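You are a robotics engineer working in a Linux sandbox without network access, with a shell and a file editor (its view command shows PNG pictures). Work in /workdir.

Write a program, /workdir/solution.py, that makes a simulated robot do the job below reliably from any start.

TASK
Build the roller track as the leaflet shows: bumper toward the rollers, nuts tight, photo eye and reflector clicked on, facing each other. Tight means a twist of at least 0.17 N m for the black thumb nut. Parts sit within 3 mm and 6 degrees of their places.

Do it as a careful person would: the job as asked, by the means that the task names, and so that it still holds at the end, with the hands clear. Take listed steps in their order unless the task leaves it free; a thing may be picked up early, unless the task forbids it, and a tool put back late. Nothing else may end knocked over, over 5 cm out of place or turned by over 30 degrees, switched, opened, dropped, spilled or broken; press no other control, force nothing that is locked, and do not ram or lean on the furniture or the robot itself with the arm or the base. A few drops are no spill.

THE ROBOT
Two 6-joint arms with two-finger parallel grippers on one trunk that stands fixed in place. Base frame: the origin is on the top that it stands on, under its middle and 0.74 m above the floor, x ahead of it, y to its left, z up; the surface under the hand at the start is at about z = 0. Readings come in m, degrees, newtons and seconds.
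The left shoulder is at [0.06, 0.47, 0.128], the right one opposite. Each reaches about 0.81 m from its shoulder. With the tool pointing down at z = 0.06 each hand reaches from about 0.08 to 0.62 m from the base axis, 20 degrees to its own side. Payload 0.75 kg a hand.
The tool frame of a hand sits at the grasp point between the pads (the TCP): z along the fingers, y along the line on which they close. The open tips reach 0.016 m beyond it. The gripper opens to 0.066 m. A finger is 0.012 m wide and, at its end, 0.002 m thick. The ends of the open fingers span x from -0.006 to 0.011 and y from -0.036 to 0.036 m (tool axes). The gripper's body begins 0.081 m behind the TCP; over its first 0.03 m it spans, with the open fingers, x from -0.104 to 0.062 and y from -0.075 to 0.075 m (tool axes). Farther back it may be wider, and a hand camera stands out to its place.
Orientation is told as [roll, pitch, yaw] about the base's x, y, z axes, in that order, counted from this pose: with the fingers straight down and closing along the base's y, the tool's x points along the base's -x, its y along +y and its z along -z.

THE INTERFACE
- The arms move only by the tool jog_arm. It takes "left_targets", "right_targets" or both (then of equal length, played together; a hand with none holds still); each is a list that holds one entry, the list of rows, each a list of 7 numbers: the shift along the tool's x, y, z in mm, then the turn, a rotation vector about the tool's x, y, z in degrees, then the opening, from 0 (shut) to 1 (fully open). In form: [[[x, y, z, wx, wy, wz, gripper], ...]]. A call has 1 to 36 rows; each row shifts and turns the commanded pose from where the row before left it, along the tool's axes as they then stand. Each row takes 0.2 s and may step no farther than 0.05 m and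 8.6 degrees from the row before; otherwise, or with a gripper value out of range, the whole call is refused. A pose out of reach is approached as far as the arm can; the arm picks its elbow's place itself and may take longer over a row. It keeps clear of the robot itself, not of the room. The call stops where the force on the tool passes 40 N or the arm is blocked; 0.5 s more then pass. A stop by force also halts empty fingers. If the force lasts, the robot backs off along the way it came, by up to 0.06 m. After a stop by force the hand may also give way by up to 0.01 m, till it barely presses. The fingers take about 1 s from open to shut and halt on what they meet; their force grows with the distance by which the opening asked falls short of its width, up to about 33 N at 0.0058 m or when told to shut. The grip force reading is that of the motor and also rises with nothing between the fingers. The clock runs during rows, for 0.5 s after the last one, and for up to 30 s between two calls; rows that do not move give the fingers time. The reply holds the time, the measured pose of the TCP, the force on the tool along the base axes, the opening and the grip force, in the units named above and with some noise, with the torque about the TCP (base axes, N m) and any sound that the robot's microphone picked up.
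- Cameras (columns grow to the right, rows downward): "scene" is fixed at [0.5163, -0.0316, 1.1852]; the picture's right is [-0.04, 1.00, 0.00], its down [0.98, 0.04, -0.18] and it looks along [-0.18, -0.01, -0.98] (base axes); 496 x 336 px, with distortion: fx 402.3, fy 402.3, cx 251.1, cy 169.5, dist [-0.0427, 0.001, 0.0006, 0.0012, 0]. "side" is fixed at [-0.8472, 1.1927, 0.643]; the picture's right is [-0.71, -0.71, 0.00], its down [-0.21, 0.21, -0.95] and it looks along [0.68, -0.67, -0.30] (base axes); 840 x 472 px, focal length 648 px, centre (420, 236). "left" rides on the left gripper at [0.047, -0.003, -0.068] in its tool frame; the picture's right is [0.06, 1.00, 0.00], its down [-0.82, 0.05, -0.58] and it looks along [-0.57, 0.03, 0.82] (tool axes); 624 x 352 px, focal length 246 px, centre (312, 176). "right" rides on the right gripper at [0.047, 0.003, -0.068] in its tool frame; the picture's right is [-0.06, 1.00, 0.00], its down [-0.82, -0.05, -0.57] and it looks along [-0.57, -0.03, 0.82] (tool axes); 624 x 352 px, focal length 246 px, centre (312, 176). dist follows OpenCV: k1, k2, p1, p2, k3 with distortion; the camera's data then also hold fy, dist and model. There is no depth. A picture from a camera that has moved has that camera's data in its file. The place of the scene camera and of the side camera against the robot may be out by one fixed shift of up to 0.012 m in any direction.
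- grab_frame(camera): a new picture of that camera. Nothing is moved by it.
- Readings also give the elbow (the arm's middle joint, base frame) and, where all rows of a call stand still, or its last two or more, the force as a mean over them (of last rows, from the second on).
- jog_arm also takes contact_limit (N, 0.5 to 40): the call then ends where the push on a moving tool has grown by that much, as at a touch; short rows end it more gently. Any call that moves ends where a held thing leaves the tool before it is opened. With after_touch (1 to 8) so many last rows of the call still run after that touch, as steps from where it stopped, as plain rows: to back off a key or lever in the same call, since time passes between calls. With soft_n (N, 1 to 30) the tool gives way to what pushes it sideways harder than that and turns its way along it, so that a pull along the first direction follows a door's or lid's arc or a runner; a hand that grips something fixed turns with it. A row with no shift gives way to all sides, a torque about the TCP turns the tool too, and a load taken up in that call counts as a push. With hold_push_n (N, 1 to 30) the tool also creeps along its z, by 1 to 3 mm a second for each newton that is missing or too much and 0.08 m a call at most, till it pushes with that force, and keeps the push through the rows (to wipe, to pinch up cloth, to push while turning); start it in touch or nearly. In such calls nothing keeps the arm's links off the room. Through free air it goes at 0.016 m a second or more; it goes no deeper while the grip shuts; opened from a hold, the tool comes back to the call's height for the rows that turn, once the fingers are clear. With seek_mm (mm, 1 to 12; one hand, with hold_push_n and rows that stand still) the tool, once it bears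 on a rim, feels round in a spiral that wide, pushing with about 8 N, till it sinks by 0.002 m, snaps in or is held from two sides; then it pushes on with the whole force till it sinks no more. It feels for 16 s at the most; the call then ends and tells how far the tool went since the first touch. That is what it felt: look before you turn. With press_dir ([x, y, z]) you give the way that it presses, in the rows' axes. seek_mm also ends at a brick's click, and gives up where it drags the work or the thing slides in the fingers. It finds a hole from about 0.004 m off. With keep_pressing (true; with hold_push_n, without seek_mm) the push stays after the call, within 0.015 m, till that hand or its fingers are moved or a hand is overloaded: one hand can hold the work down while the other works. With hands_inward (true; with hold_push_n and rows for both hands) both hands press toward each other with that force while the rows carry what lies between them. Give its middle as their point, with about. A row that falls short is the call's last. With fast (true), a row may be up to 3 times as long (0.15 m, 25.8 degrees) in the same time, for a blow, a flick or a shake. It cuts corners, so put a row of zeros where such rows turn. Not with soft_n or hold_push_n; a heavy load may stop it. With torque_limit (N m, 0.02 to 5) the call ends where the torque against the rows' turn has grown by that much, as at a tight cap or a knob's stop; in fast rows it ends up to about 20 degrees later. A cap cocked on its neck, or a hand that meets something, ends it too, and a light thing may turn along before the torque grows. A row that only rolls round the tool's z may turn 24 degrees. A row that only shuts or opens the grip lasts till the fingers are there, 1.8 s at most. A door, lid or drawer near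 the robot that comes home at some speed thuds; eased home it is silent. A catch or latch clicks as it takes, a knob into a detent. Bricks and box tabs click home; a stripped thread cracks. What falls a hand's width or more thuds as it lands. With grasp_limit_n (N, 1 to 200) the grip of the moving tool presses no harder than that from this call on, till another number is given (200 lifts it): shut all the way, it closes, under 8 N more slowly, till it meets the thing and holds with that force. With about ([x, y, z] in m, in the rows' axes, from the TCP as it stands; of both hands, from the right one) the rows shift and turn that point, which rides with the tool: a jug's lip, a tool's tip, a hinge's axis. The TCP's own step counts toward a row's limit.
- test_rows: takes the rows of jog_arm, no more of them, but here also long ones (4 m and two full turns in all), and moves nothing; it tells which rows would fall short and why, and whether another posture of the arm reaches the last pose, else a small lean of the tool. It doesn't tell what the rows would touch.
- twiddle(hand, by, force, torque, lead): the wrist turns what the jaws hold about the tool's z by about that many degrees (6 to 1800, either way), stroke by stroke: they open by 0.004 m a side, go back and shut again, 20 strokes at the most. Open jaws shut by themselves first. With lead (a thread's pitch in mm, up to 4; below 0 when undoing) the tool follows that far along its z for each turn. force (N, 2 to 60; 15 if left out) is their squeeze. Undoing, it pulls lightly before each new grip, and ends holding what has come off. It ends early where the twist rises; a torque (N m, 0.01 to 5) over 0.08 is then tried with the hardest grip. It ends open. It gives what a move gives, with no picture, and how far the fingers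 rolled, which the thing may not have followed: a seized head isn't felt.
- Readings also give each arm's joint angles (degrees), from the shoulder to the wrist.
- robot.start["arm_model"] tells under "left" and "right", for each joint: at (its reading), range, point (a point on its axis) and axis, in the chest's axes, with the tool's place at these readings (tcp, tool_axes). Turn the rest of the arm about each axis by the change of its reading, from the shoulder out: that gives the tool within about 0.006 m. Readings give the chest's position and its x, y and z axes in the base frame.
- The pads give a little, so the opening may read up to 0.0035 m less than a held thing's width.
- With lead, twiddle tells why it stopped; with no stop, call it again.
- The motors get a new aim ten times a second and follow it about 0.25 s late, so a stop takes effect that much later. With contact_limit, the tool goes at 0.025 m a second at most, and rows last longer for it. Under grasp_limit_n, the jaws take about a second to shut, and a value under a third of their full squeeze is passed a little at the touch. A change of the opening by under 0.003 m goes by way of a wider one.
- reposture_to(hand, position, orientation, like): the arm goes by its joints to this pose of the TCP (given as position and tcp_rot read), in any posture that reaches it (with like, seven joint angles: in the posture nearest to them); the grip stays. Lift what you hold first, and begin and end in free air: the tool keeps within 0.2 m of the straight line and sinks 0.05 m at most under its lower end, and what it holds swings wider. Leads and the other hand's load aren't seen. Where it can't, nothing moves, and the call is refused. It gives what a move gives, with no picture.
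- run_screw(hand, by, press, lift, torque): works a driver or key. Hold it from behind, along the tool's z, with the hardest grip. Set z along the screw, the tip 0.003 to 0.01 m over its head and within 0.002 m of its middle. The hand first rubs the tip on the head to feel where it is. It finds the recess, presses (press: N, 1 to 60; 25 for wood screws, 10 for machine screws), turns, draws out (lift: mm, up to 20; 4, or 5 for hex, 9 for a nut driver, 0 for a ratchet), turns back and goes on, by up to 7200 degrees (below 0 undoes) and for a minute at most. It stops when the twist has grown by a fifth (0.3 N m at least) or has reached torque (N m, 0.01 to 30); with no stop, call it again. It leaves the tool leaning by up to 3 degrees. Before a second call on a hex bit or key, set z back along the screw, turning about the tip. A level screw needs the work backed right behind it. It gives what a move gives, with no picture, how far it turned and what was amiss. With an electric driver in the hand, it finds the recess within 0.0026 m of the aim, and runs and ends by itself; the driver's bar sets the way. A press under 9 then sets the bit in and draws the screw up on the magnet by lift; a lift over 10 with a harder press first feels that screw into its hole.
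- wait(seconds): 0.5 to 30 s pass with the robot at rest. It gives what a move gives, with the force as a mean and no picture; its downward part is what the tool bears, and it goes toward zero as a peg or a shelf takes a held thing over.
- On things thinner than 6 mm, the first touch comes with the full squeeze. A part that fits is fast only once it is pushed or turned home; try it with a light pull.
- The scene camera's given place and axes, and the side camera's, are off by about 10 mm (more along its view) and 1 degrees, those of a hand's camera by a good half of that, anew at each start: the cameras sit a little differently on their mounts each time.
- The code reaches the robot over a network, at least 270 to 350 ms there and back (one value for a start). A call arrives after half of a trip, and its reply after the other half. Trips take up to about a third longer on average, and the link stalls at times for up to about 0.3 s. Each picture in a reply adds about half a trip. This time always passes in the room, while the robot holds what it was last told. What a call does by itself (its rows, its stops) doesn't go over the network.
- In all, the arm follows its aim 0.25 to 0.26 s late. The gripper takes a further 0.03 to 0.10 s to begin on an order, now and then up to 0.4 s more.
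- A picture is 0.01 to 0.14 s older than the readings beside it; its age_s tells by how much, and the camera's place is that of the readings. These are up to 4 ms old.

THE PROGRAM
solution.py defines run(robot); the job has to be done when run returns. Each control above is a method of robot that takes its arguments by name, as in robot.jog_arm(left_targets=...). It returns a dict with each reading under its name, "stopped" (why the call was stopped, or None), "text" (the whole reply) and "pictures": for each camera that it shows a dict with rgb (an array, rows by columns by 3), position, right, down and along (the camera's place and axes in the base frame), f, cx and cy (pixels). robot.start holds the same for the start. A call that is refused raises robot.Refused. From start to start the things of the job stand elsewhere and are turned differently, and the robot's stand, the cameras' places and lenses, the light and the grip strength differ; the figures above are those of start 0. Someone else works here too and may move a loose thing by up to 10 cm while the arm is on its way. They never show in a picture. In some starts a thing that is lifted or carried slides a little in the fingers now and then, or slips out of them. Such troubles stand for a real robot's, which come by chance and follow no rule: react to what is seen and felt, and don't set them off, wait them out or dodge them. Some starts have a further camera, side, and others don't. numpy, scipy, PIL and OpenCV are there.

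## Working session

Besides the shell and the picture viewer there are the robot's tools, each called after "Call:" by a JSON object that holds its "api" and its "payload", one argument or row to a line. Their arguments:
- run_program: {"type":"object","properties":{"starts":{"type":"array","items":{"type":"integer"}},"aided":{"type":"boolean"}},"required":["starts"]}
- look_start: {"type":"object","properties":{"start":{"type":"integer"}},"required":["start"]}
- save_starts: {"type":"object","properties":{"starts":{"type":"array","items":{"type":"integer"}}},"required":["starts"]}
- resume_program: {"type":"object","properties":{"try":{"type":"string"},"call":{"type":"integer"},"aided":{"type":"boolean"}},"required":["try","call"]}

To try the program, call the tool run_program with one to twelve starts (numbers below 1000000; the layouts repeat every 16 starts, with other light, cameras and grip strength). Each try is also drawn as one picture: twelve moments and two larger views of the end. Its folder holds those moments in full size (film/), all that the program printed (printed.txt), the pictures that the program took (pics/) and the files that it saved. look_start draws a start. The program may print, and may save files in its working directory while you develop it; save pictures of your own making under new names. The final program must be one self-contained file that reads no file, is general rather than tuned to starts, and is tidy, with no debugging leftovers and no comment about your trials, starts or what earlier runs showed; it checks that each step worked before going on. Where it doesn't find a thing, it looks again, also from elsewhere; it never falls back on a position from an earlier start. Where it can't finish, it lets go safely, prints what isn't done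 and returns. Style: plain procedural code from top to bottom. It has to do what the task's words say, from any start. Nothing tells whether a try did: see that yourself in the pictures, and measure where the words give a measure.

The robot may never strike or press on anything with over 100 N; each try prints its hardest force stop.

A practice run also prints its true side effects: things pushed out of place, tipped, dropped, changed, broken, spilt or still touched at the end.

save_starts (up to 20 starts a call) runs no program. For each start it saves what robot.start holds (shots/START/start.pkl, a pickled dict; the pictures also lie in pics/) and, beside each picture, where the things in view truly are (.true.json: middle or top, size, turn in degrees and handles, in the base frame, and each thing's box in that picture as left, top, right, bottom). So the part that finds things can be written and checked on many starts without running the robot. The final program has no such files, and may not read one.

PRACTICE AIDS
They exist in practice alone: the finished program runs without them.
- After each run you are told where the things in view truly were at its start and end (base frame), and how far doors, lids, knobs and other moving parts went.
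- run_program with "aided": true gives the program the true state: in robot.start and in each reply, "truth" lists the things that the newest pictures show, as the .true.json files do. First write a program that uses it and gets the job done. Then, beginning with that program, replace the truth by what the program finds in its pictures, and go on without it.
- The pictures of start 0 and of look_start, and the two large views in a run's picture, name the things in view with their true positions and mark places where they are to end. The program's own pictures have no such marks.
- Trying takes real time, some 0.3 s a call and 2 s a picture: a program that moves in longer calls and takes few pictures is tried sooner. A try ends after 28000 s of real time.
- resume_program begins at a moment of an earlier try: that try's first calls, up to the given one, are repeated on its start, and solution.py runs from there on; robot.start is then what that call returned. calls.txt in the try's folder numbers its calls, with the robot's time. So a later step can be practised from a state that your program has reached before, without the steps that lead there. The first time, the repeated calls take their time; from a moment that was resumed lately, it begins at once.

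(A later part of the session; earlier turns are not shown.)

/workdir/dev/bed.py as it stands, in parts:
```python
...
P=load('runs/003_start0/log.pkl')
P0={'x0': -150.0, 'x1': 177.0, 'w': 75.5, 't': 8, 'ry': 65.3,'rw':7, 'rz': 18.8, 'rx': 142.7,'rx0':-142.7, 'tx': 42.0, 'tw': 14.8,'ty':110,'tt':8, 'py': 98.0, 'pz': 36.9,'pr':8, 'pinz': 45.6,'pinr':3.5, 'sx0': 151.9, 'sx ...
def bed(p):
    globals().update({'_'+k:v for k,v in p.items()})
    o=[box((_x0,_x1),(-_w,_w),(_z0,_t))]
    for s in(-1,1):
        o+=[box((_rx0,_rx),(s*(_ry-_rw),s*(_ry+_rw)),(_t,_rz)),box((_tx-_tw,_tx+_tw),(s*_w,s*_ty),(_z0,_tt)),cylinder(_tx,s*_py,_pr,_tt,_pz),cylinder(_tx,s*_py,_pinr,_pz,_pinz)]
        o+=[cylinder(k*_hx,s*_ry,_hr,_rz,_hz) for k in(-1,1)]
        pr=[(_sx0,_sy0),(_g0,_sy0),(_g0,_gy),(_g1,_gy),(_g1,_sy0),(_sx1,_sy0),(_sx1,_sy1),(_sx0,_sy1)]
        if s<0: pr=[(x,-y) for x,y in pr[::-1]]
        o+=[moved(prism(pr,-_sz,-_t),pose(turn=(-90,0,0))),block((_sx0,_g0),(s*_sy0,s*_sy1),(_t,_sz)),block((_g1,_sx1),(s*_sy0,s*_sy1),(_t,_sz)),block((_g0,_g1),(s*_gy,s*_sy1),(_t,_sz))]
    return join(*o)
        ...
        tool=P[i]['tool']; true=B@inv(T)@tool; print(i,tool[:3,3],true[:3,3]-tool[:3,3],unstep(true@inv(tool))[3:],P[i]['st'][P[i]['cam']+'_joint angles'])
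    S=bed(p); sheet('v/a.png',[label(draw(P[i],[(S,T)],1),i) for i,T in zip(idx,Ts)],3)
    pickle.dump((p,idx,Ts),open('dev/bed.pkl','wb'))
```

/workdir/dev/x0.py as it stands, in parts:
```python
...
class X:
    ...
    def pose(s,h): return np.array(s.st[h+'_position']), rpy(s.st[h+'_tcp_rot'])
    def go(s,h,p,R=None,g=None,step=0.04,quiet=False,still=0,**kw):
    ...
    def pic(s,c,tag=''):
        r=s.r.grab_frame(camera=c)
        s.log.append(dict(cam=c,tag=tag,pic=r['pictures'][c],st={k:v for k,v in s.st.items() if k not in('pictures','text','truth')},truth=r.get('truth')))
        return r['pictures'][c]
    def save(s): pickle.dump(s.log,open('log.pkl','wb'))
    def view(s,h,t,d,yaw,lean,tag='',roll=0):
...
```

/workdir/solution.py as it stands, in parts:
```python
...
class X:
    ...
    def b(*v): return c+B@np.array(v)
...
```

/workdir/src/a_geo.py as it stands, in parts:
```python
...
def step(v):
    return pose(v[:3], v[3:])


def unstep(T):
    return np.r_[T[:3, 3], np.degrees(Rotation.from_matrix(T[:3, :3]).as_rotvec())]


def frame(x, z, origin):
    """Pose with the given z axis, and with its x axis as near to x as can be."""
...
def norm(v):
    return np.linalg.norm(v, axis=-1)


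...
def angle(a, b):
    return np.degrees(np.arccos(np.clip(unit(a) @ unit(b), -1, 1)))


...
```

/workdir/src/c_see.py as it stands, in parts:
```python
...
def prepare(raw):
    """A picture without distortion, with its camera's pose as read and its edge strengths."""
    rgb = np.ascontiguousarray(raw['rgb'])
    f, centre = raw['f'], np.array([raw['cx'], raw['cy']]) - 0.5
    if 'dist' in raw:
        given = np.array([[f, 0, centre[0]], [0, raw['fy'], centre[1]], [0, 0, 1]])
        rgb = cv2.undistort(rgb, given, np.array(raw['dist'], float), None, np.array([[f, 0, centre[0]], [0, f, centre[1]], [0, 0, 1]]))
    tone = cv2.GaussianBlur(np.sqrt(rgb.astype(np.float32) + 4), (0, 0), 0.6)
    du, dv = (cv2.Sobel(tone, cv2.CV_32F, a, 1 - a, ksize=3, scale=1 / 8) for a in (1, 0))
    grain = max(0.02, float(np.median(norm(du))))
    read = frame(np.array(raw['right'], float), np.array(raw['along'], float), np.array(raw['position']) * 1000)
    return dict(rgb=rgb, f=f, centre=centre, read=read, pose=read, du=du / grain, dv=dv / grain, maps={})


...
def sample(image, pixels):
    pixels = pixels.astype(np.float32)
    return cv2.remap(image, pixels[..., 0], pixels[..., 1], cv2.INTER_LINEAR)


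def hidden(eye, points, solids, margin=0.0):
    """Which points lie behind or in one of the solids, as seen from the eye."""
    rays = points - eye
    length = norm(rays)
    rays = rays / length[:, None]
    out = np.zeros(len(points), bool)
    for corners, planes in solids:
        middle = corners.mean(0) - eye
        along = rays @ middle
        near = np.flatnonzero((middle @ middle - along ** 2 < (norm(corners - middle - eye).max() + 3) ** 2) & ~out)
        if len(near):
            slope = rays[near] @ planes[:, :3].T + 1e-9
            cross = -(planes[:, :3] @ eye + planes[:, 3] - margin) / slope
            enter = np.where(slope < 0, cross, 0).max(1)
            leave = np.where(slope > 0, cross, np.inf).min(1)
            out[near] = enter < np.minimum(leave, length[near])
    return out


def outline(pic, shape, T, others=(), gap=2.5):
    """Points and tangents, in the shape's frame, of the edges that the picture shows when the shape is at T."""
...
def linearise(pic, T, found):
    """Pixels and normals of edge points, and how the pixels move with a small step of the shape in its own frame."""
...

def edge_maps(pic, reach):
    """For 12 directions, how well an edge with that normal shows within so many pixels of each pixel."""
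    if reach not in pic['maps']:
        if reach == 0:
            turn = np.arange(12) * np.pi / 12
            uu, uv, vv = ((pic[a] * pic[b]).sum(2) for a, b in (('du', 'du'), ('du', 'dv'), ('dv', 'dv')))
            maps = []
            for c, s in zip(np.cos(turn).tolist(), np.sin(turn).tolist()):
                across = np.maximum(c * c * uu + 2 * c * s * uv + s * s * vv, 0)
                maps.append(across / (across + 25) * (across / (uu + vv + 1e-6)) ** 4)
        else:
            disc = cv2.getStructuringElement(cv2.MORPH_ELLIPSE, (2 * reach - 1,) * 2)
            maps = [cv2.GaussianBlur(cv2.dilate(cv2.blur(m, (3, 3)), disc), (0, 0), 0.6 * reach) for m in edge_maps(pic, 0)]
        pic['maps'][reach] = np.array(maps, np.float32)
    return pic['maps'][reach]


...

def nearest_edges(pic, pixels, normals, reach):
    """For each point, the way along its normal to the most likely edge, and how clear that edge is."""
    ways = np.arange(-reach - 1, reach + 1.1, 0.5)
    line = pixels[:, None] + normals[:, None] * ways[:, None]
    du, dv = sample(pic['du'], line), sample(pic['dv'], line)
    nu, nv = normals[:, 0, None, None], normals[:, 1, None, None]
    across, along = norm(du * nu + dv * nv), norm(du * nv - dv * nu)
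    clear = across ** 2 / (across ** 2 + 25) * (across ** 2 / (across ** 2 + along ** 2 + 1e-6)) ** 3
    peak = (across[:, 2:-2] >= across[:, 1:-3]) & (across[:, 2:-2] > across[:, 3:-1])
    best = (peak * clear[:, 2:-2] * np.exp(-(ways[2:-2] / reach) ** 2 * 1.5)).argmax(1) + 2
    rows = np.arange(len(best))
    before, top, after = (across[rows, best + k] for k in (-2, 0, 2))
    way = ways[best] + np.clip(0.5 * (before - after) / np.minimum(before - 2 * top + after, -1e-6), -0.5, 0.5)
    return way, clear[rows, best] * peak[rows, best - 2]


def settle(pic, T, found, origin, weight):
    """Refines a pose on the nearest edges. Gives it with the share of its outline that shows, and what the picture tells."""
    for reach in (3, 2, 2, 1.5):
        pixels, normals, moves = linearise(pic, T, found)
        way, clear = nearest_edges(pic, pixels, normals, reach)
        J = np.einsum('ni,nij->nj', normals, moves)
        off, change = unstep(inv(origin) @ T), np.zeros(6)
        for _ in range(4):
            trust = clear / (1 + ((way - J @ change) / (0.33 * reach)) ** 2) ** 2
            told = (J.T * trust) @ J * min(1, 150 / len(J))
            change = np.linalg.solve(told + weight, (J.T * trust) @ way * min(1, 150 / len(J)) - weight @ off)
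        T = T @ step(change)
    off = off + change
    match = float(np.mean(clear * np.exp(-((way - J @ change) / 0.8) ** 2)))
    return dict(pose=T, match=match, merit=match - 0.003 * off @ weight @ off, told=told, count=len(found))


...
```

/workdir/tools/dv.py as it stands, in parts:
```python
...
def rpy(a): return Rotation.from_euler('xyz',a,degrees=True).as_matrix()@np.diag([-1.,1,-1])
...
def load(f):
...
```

View /workdir/v/a.png

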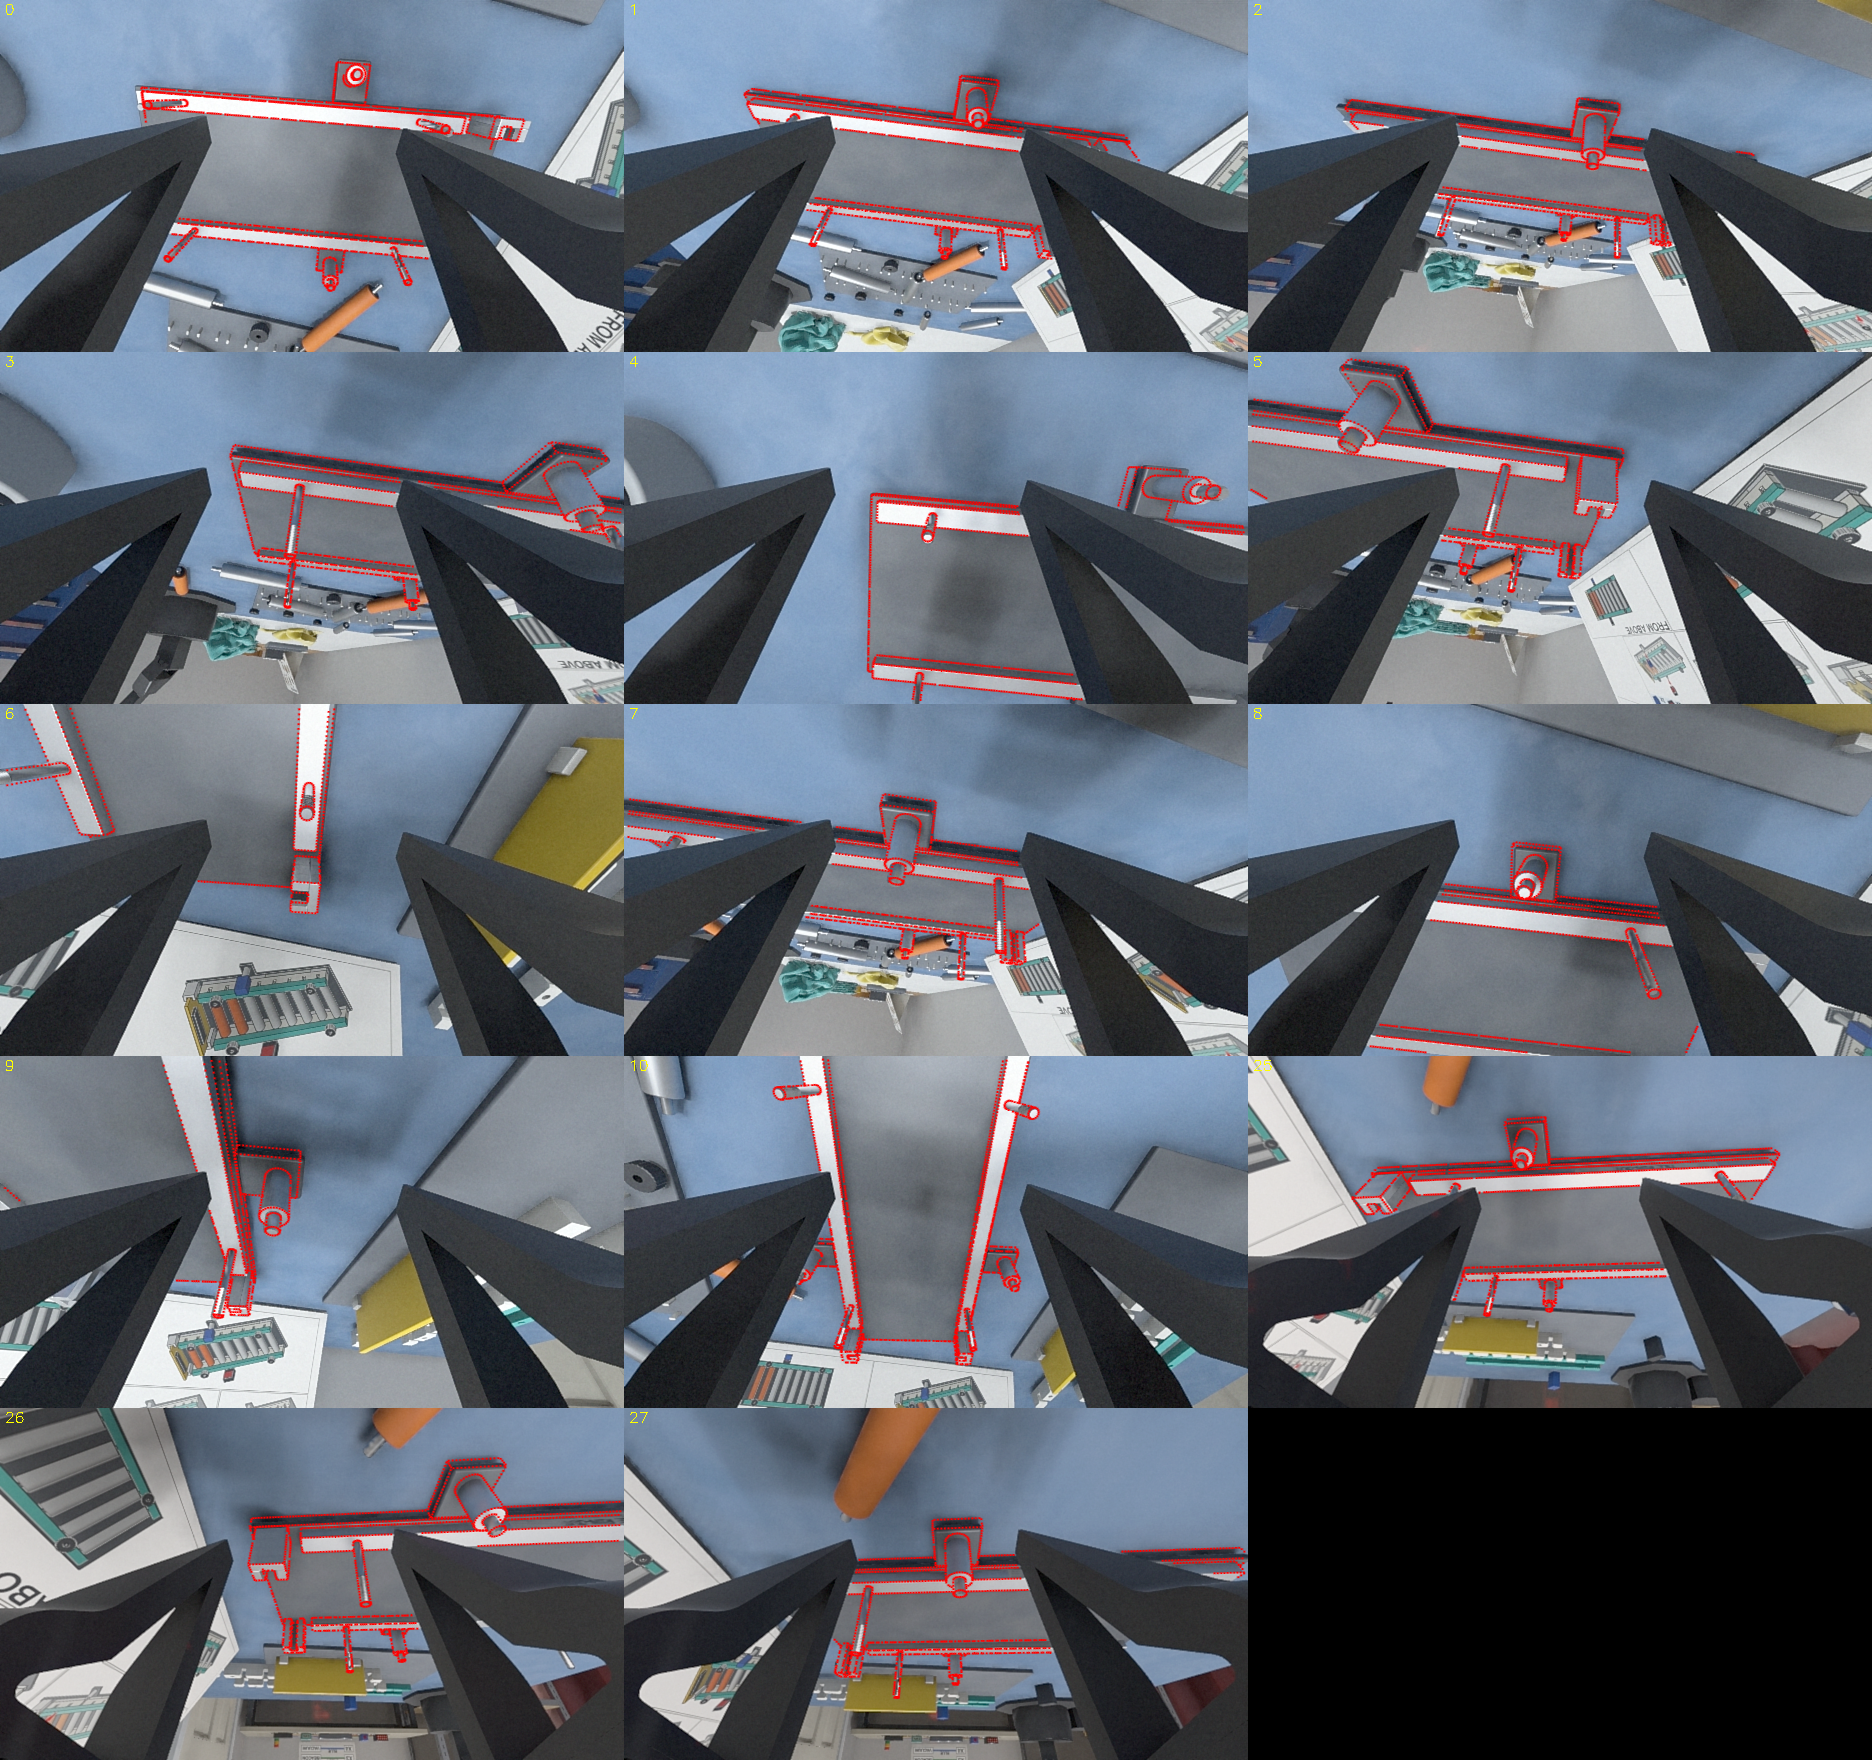

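```bash
cd /workdir; python3 - <<'E'
s=open('src/c_see.py').read()
a=s.index('def edge_maps'); b=s.index('def nearest_edges')
new='''def edge_field(pic):
    """For each of 12 directions of the normal and each pixel: the nearest edge pixel that has such a normal."""
    if 'field' not in pic:
        uu, uv, vv = (cv2.blur((pic[a] * pic[b]).sum(2), (2, 2), anchor=(0, 0)) for a, b in (('du', 'du'), ('du', 'dv'), ('dv', 'dv')))
        uu, uv, vv = (cv2.blur(m, (2, 2), anchor=(1, 1)) for m in (uu, uv, vv))
        turn = 0.5 * np.arctan2(2 * uv, uu - vv)
        strength = np.sqrt((pic['du'] ** 2 + pic['dv'] ** 2).sum(2))
        v, u = np.nonzero(strength > 4)
        at, turn, top = np.c_[u, v].astype(np.float32), turn[v, u], strength[v, u]
        normal = np.c_[np.cos(turn), np.sin(turn)]
        before, after = (sample_points(strength, at + k * normal) for k in (-1, 1))
        ridge = (top >= before) & (top > after)
        at = at + normal * (0.5 * (before - after) / np.minimum(before - 2 * top + after, -1e-6))[:, None]
        field = []
        for k in range(12):
            mine = ridge & (np.cos(2 * (turn - k * np.pi / 12)) > 0.83)
            blank = np.ones(strength.shape, np.uint8)
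            blank[v[mine], u[mine]] = 0
            labels = cv2.distanceTransformWithLabels(blank, cv2.DIST_L2, 3, labelType=cv2.DIST_LABEL_PIXEL)[1]
            field.append(np.r_[-1e3, at[mine, 0] + 1j * at[mine, 1]].astype(np.complex64)[labels * mine.any()])
        pic['field'] = np.array(field)
    return pic['field']


def telling(normals, moves, spread):
    """Weights that let the few points which alone fix some direction count as much as the many on long edges."""
    J = np.einsum('ni,nij->nj', normals, moves) @ spread
    share = np.ones(len(J))
    for _ in range(3):
        share = np.sqrt(share * ((J @ np.linalg.inv((J.T * share) @ J / len(J) + 0.3 * np.eye(J.shape[1]))) * J).sum(1) + 1e-9)
        share = np.minimum(share / share.mean(), 4)
    return share / share.mean()


def search(pic, pixels, normals, moves, spread, tries):
    """Likely steps of the shape, best first: many random steps within the spread are each drawn to the nearest edges."""
    share = telling(normals, moves, spread).cumsum()
    pick = np.searchsorted(share, (np.arange(150) + 0.5) / 150 * share[-1])
    pixels, normals, moves = pixels[pick] @ [1, 1j], normals[pick] @ [1, 1j], moves[pick] @ spread
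    field = edge_field(pic)
    height, width = field.shape[1:]
    layer = (np.angle(normals) * 12 / np.pi).round().astype(int) % 12 * height * width
    moves = (moves[:, 0] + 1j * moves[:, 1]).astype(np.complex64)
    pixels, normals = pixels.astype(np.complex64), normals.astype(np.complex64).conj()
    J = (moves * normals[:, None]).real
    free = J.shape[1]
    pairs = (J[:, :, None] * J[:, None, :]).reshape(len(J), -1)
    wide = float(np.sqrt((J ** 2).sum(1).mean()))
    steps = np.random.default_rng(0).normal(size=(int(np.clip(40 * wide, 60, 900)), free)).astype(np.float32) * 1.2
    steps[0] = 0
    for soft in (5, 4, 3, 3, 2, 2, 1.5, 1.5, 1, 1, 1):
        soft = min(soft, max(1, 0.6 * wide))
        at = pixels + steps @ moves.T
        way = field.ravel()[layer + (at.imag + 0.5).astype(int).clip(0, height - 1) * width + (at.real + 0.5).astype(int).clip(0, width - 1)] - at
        near = 1 / (1 + (way.real ** 2 + way.imag ** 2) / (2 * soft * soft))
        merit = near.mean(1) - 0.003 * (steps ** 2).sum(1)
        order = np.argsort(-merit)[:max(60, int(0.75 * len(steps)))]
        steps, trust, way = steps[order], near[order] ** 2 / (soft * soft), (way[order] * normals).real
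        told = (trust @ pairs).reshape(-1, free, free) + np.eye(free, dtype=np.float32)
        steps = steps + np.float32(1.3) * np.linalg.solve(told, ((trust * way) @ J - steps)[..., None])[..., 0]
    chosen = steps[:1]
    for candidate in steps:
        if len(chosen) < tries and np.abs((chosen - candidate) @ J.T).max(1).min() > 1.5:
            chosen = np.vstack([chosen, candidate])
    return chosen @ spread.T


'''
s=s[:a]+new+s[b:]
s=s.replace('''def hidden(eye''','''def sample_points(image, pixels):
    padded = np.resize(pixels, (len(pixels) // 1000 + 1, 1000, 2))
    return sample(image, padded).reshape(-1, *image.shape[2:])[:len(pixels)]


def hidden(eye''').replace(", maps={})",")")
a=s.index('def settle')
s=s[:a]+'''def settle(pic, T, found, origin, spread):
    """Refines a pose on the nearest edges. Gives it with the share of its outline that shows, and what the picture tells."""
    weight = np.linalg.inv(spread @ spread.T + 1e-6 * np.eye(6))
    for reach in (2.5, 2, 1.5):
        pixels, normals, moves = linearise(pic, T, found)
        way, clear = nearest_edges(pic, pixels, normals, reach)
        J = np.einsum('ni,nij->nj', normals, moves)
        off, change = unstep(inv(origin) @ T), np.zeros(6)
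        for _ in range(3):
            trust = clear / (1 + ((way - J @ change) / (0.4 * reach)) ** 2) ** 2 * min(1, 150 / len(J))
            told = (J.T * trust) @ J
            change = np.linalg.solve(told + weight, (J.T * trust) @ way - weight @ off)
        T = T @ step(change)
    off = off + change
    match = float(np.mean(telling(normals, moves, spread) * clear * np.exp(-((way - J @ change) / 0.9) ** 2)))
    return dict(pose=T, match=match, merit=match - 0.003 * off @ weight @ off, told=told, count=len(found))


def track(pic, shape, T, spread, others=(), tries=3):
    """Matches a shape to a picture, near the pose T. The columns of spread are the likely steps in the shape's frame."""
    best = dict(pose=T, match=0.0, merit=-1.0, told=np.zeros((6, 6)), count=0)
    found = outline(pic, shape, T, others)
    if len(found) < 8:
        return best
    for start in search(pic, *linearise(pic, T, found), spread, tries):
        start = T @ step(start)
        shown = outline(pic, shape, start, others)
        if len(shown) >= 8:
            best = max(best, settle(pic, start, shown, T, spread), key=lambda fit: fit['merit'])
    return best
'''
open('src/c_see.py','w').write(s)
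s=open('dev/bed.py').read()
s=s.replace("(_t,_rz)),box","(_t,_rz),False),box").replace("'t': 8,","'t': 8,").replace("'rz': 18.8","'rz': 18").replace("'tw': 14.8","'tw': 14.5").replace("'pr':8","'pr':7.4").replace("'sx0': 151.9","'sx0': 151.5").replace("'ry': 65.3","'ry': 65")
s=s.replace("for i,T in zip(idx,Ts)],3)","for i,T in zip(idx,Ts) if i in (0,2,4,8,9,10)],3)")
open('dev/bed.py','w').write(s)
E
time python3 dev/bed.py
```

```text
left mount [ 5.58 -2.96 -6.    0.06  0.4   0.32] 0.9037994485393137
right mount [-1.42 -0.42  6.7  -0.37  0.26 -0.15] 0.8618697468336084
0 0.56 1314 0.1
1 0.49 1100 0.17
2 0.47 941 0.15
3 0.42 921 0.15
4 0.54 755 0.15
5 0.46 1105 0.15
6 0.6 402 0.13
7 0.42 953 0.16
8 0.53 615 0.13
9 0.45 607 0.13
10 0.56 1056 0.14
25 0.48 1200 0.1
26 0.47 1089 0.15
27 0.47 879 0.15
x0=-150.06(0.14) x1=176.59(0.15) w=75.35(0.06) t=9.37(0.14) ry=64.92(0.05) rw=7.10(0.02) rz=18.13(0.13) rx=142.36(0.14) rx0=-142.36(0.17) tx=42.14(0.07) tw=14.05(0.06) ty=108.92(0.10) tt=9.03(0.17) py=97.14(0.09) pz=36.69(0.14) pr=7.02(0.03) pinz=45.53(0.19) pinr=3.75(0.05) sx0=151.02(0.11) sx1=172.82(0.14) sy0=58.94(0.11) sy1=74.80(0.09) sz=41.99(0.15) g0=158.28(0.17) g1=165.42(0.16) gy=68.73(0.19) hr=2.67(0.03) z0=0.33(0.15) [0.61 0.63 0.58 0.54 0.64 0.55 0.64 0.55 0.62 0.48 0.63 0.6  0.55 0.56]
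0 [325.7   47.69 162.84] [1.48 9.81 0.25] [-0.39  4.24  0.29] [59.9, 42.9, 0.0, 37.9, -5.7, 112.4, -22.4]
1 [314.69 121.64 134.79] [1.28 6.4  0.44] [-0.76  4.39  1.22] [51.6, 10.3, 0.0, 95.6, 5.2, 65.4, -31.1]
2 [310.59 150.37  86.32] [3.81 4.47 1.81] [-1.47  4.29  1.33] [44.7, 3.6, 0.0, 118.4, 23.7, 39.2, -52.4]
3 [199.    90.43  80.49] [ 4.52  8.57 -0.61] [0.36 4.19 1.91] [67.1, 2.0, 0.0, 121.7, 10.8, 31.7, -22.0]
4 [205.49  45.9  101.94] [ 1.19 10.49  3.11] [0.86 4.25 1.4 ] [72.5, 34.0, 0.0, 66.4, -3.3, 98.4, -8.5]
5 [435.9  129.36  82.2 ] [3.7  3.29 1.81] [-2.05  4.05  0.93] [35.3, 22.1, 0.0, 92.0, 23.5, 49.5, -58.3]
6 [424.33  67.13  93.82] [ 0.17  6.85 -1.18] [-1.51  3.57  0.87] [47.8, 41.0, 0.0, 53.3, 0.0, 85.1, 56.7]
7 [352.64 135.72  61.23] [4.46 3.59 1.04] [-1.9   4.07  1.47] [41.8, 12.8, 0.0, 111.2, 25.8, 38.3, -57.1]
8 [357.97 112.93  83.36] [0.12 7.45 1.4 ] [-0.35  4.34  1.58] [53.2, 33.5, 0.0, 70.0, -7.1, 89.0, -26.8]
9 [311.24  88.6   69.74] [ 2.03 12.29 -1.35] [0.6  3.76 2.75] [64.8, 20.5, 0.0, 95.5, -22.4, 59.4, 84.8]
10 [239.95 -21.45 142.9 ] [ 2.08 10.17  1.23] [0.73 4.18 0.57] [70.0, 35.6, 0.0, 53.6, -0.4, 90.7, 78.8]
25 [ 356.02 -123.67  123.02] [-0.87  1.73  0.23] [-0.39 -0.93  0.32] [46.1, 16.7, 0.0, 88.4, 8.4, 68.7, -55.2]
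26 [ 472.66 -103.57   83.42] [-1.87  1.19 -0.56] [-0.82 -0.92  0.15] [35.3, 36.1, 0.0, 66.3, 19.0, 69.4, -69.2]
27 [ 398.35 -137.15   62.96] [-2.51  1.88 -0.59] [-0.58 -0.93  0.42] [37.4, 22.1, 0.0, 94.1, 21.3, 55.5, -72.6]
real	0m7.275s
user	0m6.811s
sys	0m0.456s
```

View /workdir/v/a.png

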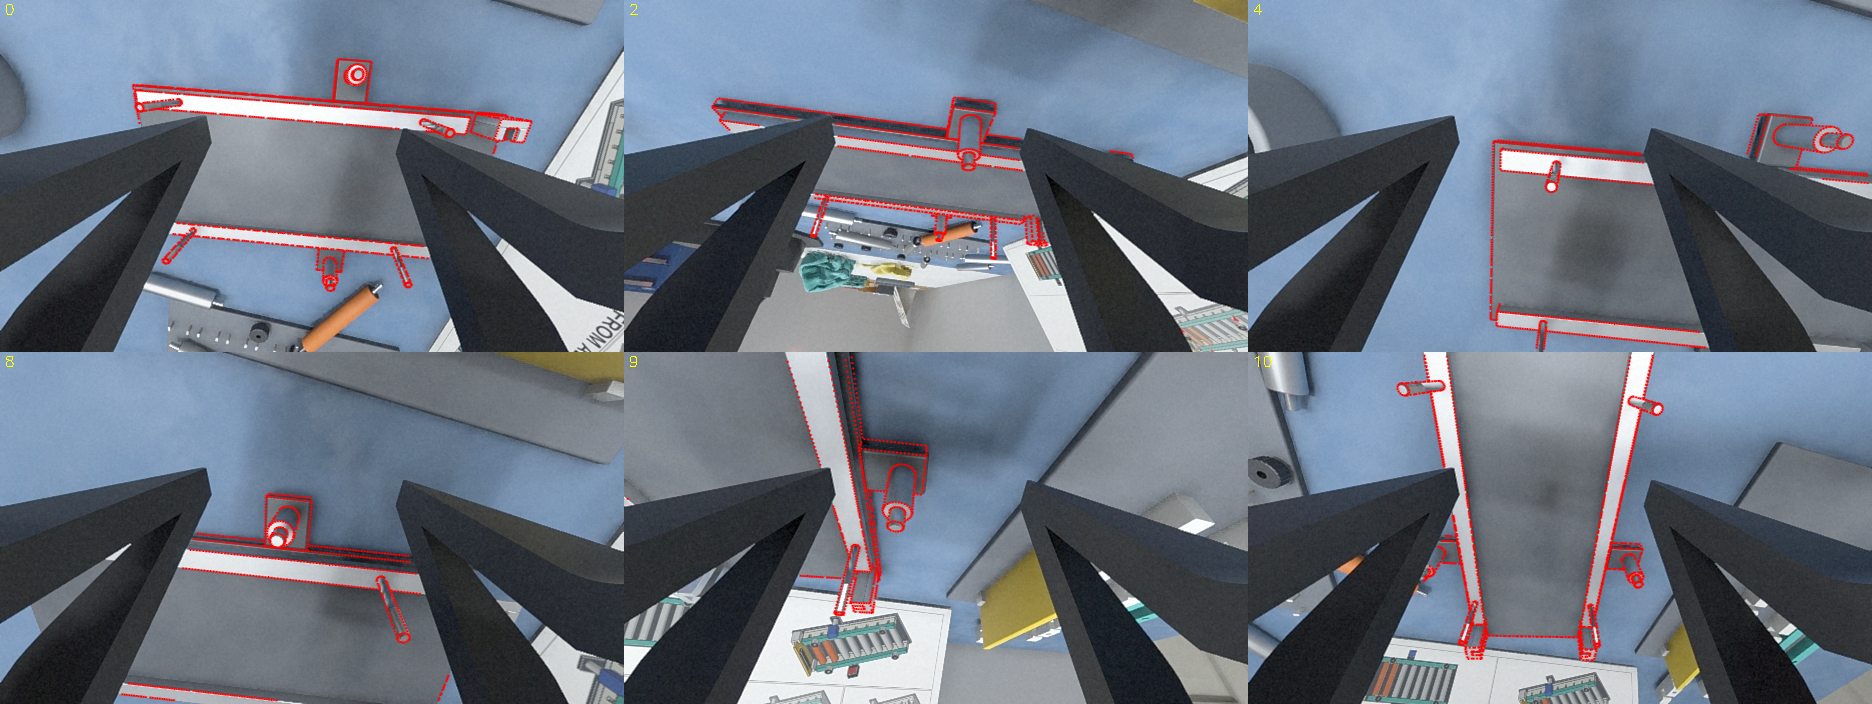

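```bash
cd /workdir; cat > dev/kin.py <<'E'
exec(open('/workdir/tools/dv.py').read())
SH={'left':np.array([60,470,128.]),'right':np.array([60,-470,128.])}
def ik(h,T):
    R=T[:3,:3]; w=T[:3,3]-199.8*R[:,2]-SH[h]; d=norm(w)
    a=np.arctan2(w[1],w[0]); r=np.hypot(w[0],w[1]); bend=np.arccos(np.clip((d*d-306**2-300**2)/(2*306*300),-1,1))
    up=np.arctan2(r,w[2])-np.arctan2(300*np.sin(bend),306+300*np.cos(bend))
    q=Rotation.from_matrix(Rotation.from_euler('ZY',[a,up+bend]).as_matrix().T@R).as_euler('ZYZ',degrees=True)
    return np.r_[np.degrees([a,up,bend]),q]
def chain(h,q):
    T=pose(SH[h]); A=[]
    for ax,v,l in zip((Z,Y,Y,Z,Y,Z),q,(0,306,300,0,0,199.8)):
        A.append((T[:3,3].copy(),T[:3,:3]@ax)); T=T@pose(turn=ax*v)@pose((0,0,l))
    return T,A
def jac(h,T):
    _,A=chain(h,ik(h,T)); return np.array([np.r_[np.radians(np.cross(a,T[:3,3]-p)),a] for p,a in A]).T
if __name__=='__main__':
    P=load('runs/003_start0/log.pkl'); p,idx,Ts=pickle.load(open('dev/bed.pkl','rb')); B=pose((335,-7,0),(0,0,9))@pose((-13.5,0,0))
    A=[];b=[]
    for i,T in zip(idx,Ts):
        if P[i]['cam']!='left': continue
        tool=P[i]['tool']; true=B@inv(T)@tool; e=np.r_[true[:3,3]-tool[:3,3],unstep(true@inv(tool))[3:]]
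        A.append(np.c_[jac('left',tool),np.eye(6)[:,:3]]); b.append(e)
    W=np.tile([1,1,1,3,3,3],len(b)); A=np.vstack(A); b=np.concatenate(b)
    x=np.linalg.lstsq(A*W[:,None],b*W,rcond=None)[0]; print(x); print((b-A@x).reshape(-1,6))
E
python3 dev/kin.py
cat > dev/e2.py <<'E'
def run(robot):
    x=X(robot); rng=np.random.default_rng(0)
    t=[t for t in robot.start['truth'] if 'bed' in t['name']][0]
    c=np.array(t['centre'])*[1,1,0]; B=Rot.from_euler('z',t['yaw'],degrees=True).as_matrix()
    x.go('right',[0.25,-0.5,0.25],rpy([0,0,0]))
    for h,sg in (('left',1),('right',-1)):
        n=0
        while n<22:
            tg=c+B@np.array([rng.uniform(-.12,.12),rng.uniform(-.06,.06),.02]); d=rng.uniform(.17,.28); yaw=-sg*60+rng.uniform(-130,130); lean=rng.uniform(10,55); roll=rng.uniform(-20,20)
            R=rpy([roll,35-lean,yaw]); p=tg-R@np.array([-.57,0,.82])*(d-0.083); q=ik(h,p,R)
            if q is None or q[2]<30 or abs(q[4])>120 or abs(q[5])>130 or abs(q[3])>60 or p[2]<.1 or p[0]>.42 or p[0]<.17 or (p-.15*R[:,2])[0]>.42: continue
            q0=ik(h,*x.cmd[h])
            if abs(q0[5]-q[5])>150: continue
            x.view(h,tg,d,yaw,lean,'bed',roll); n+=1
        x.go(h,x.cmd[h][0]*[1,1,0]+[0,0,.2]); x.go(h,[0.25,0.5*sg,0.25],rpy([0,0,0]))
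    x.pic('scene'); x.save()
E
cat dev/x0.py dev/e2.py > solution.py
```

```text
left mount [ 5.58 -2.96 -6.    0.06  0.4   0.32] 0.9037994485393137
right mount [-1.42 -0.42  6.7  -0.37  0.26 -0.15] 0.8618697468336084
[ 0.56  0.09 -0.52 -3.77  2.56  0.1  10.78  6.74 -1.14]
[[ 0.86  0.53 -0.95 -0.33 -0.1   0.2 ]
 [ 0.4   0.1  -0.36 -0.13  0.2  -0.04]
 [-0.41  0.32  0.14 -0.15  0.34 -0.26]
 [-0.76 -0.22  0.64 -0.23  0.28 -0.25]
 [ 0.64  0.14  0.73 -0.05  0.06  0.12]
 [-0.48 -0.11 -0.89 -0.01  0.3  -0.15]
 [-0.19  0.18 -1.85 -0.56 -0.65  0.13]
 [-0.39 -0.31 -0.83 -0.35  0.22 -0.18]
 [ 0.32  0.2   0.65  0.12  0.17 -0.06]
 [-1.25 -0.27  2.13  0.07  0.25 -0.25]
 [ 1.26 -0.54  0.58  0.02 -0.09  0.15]]
```

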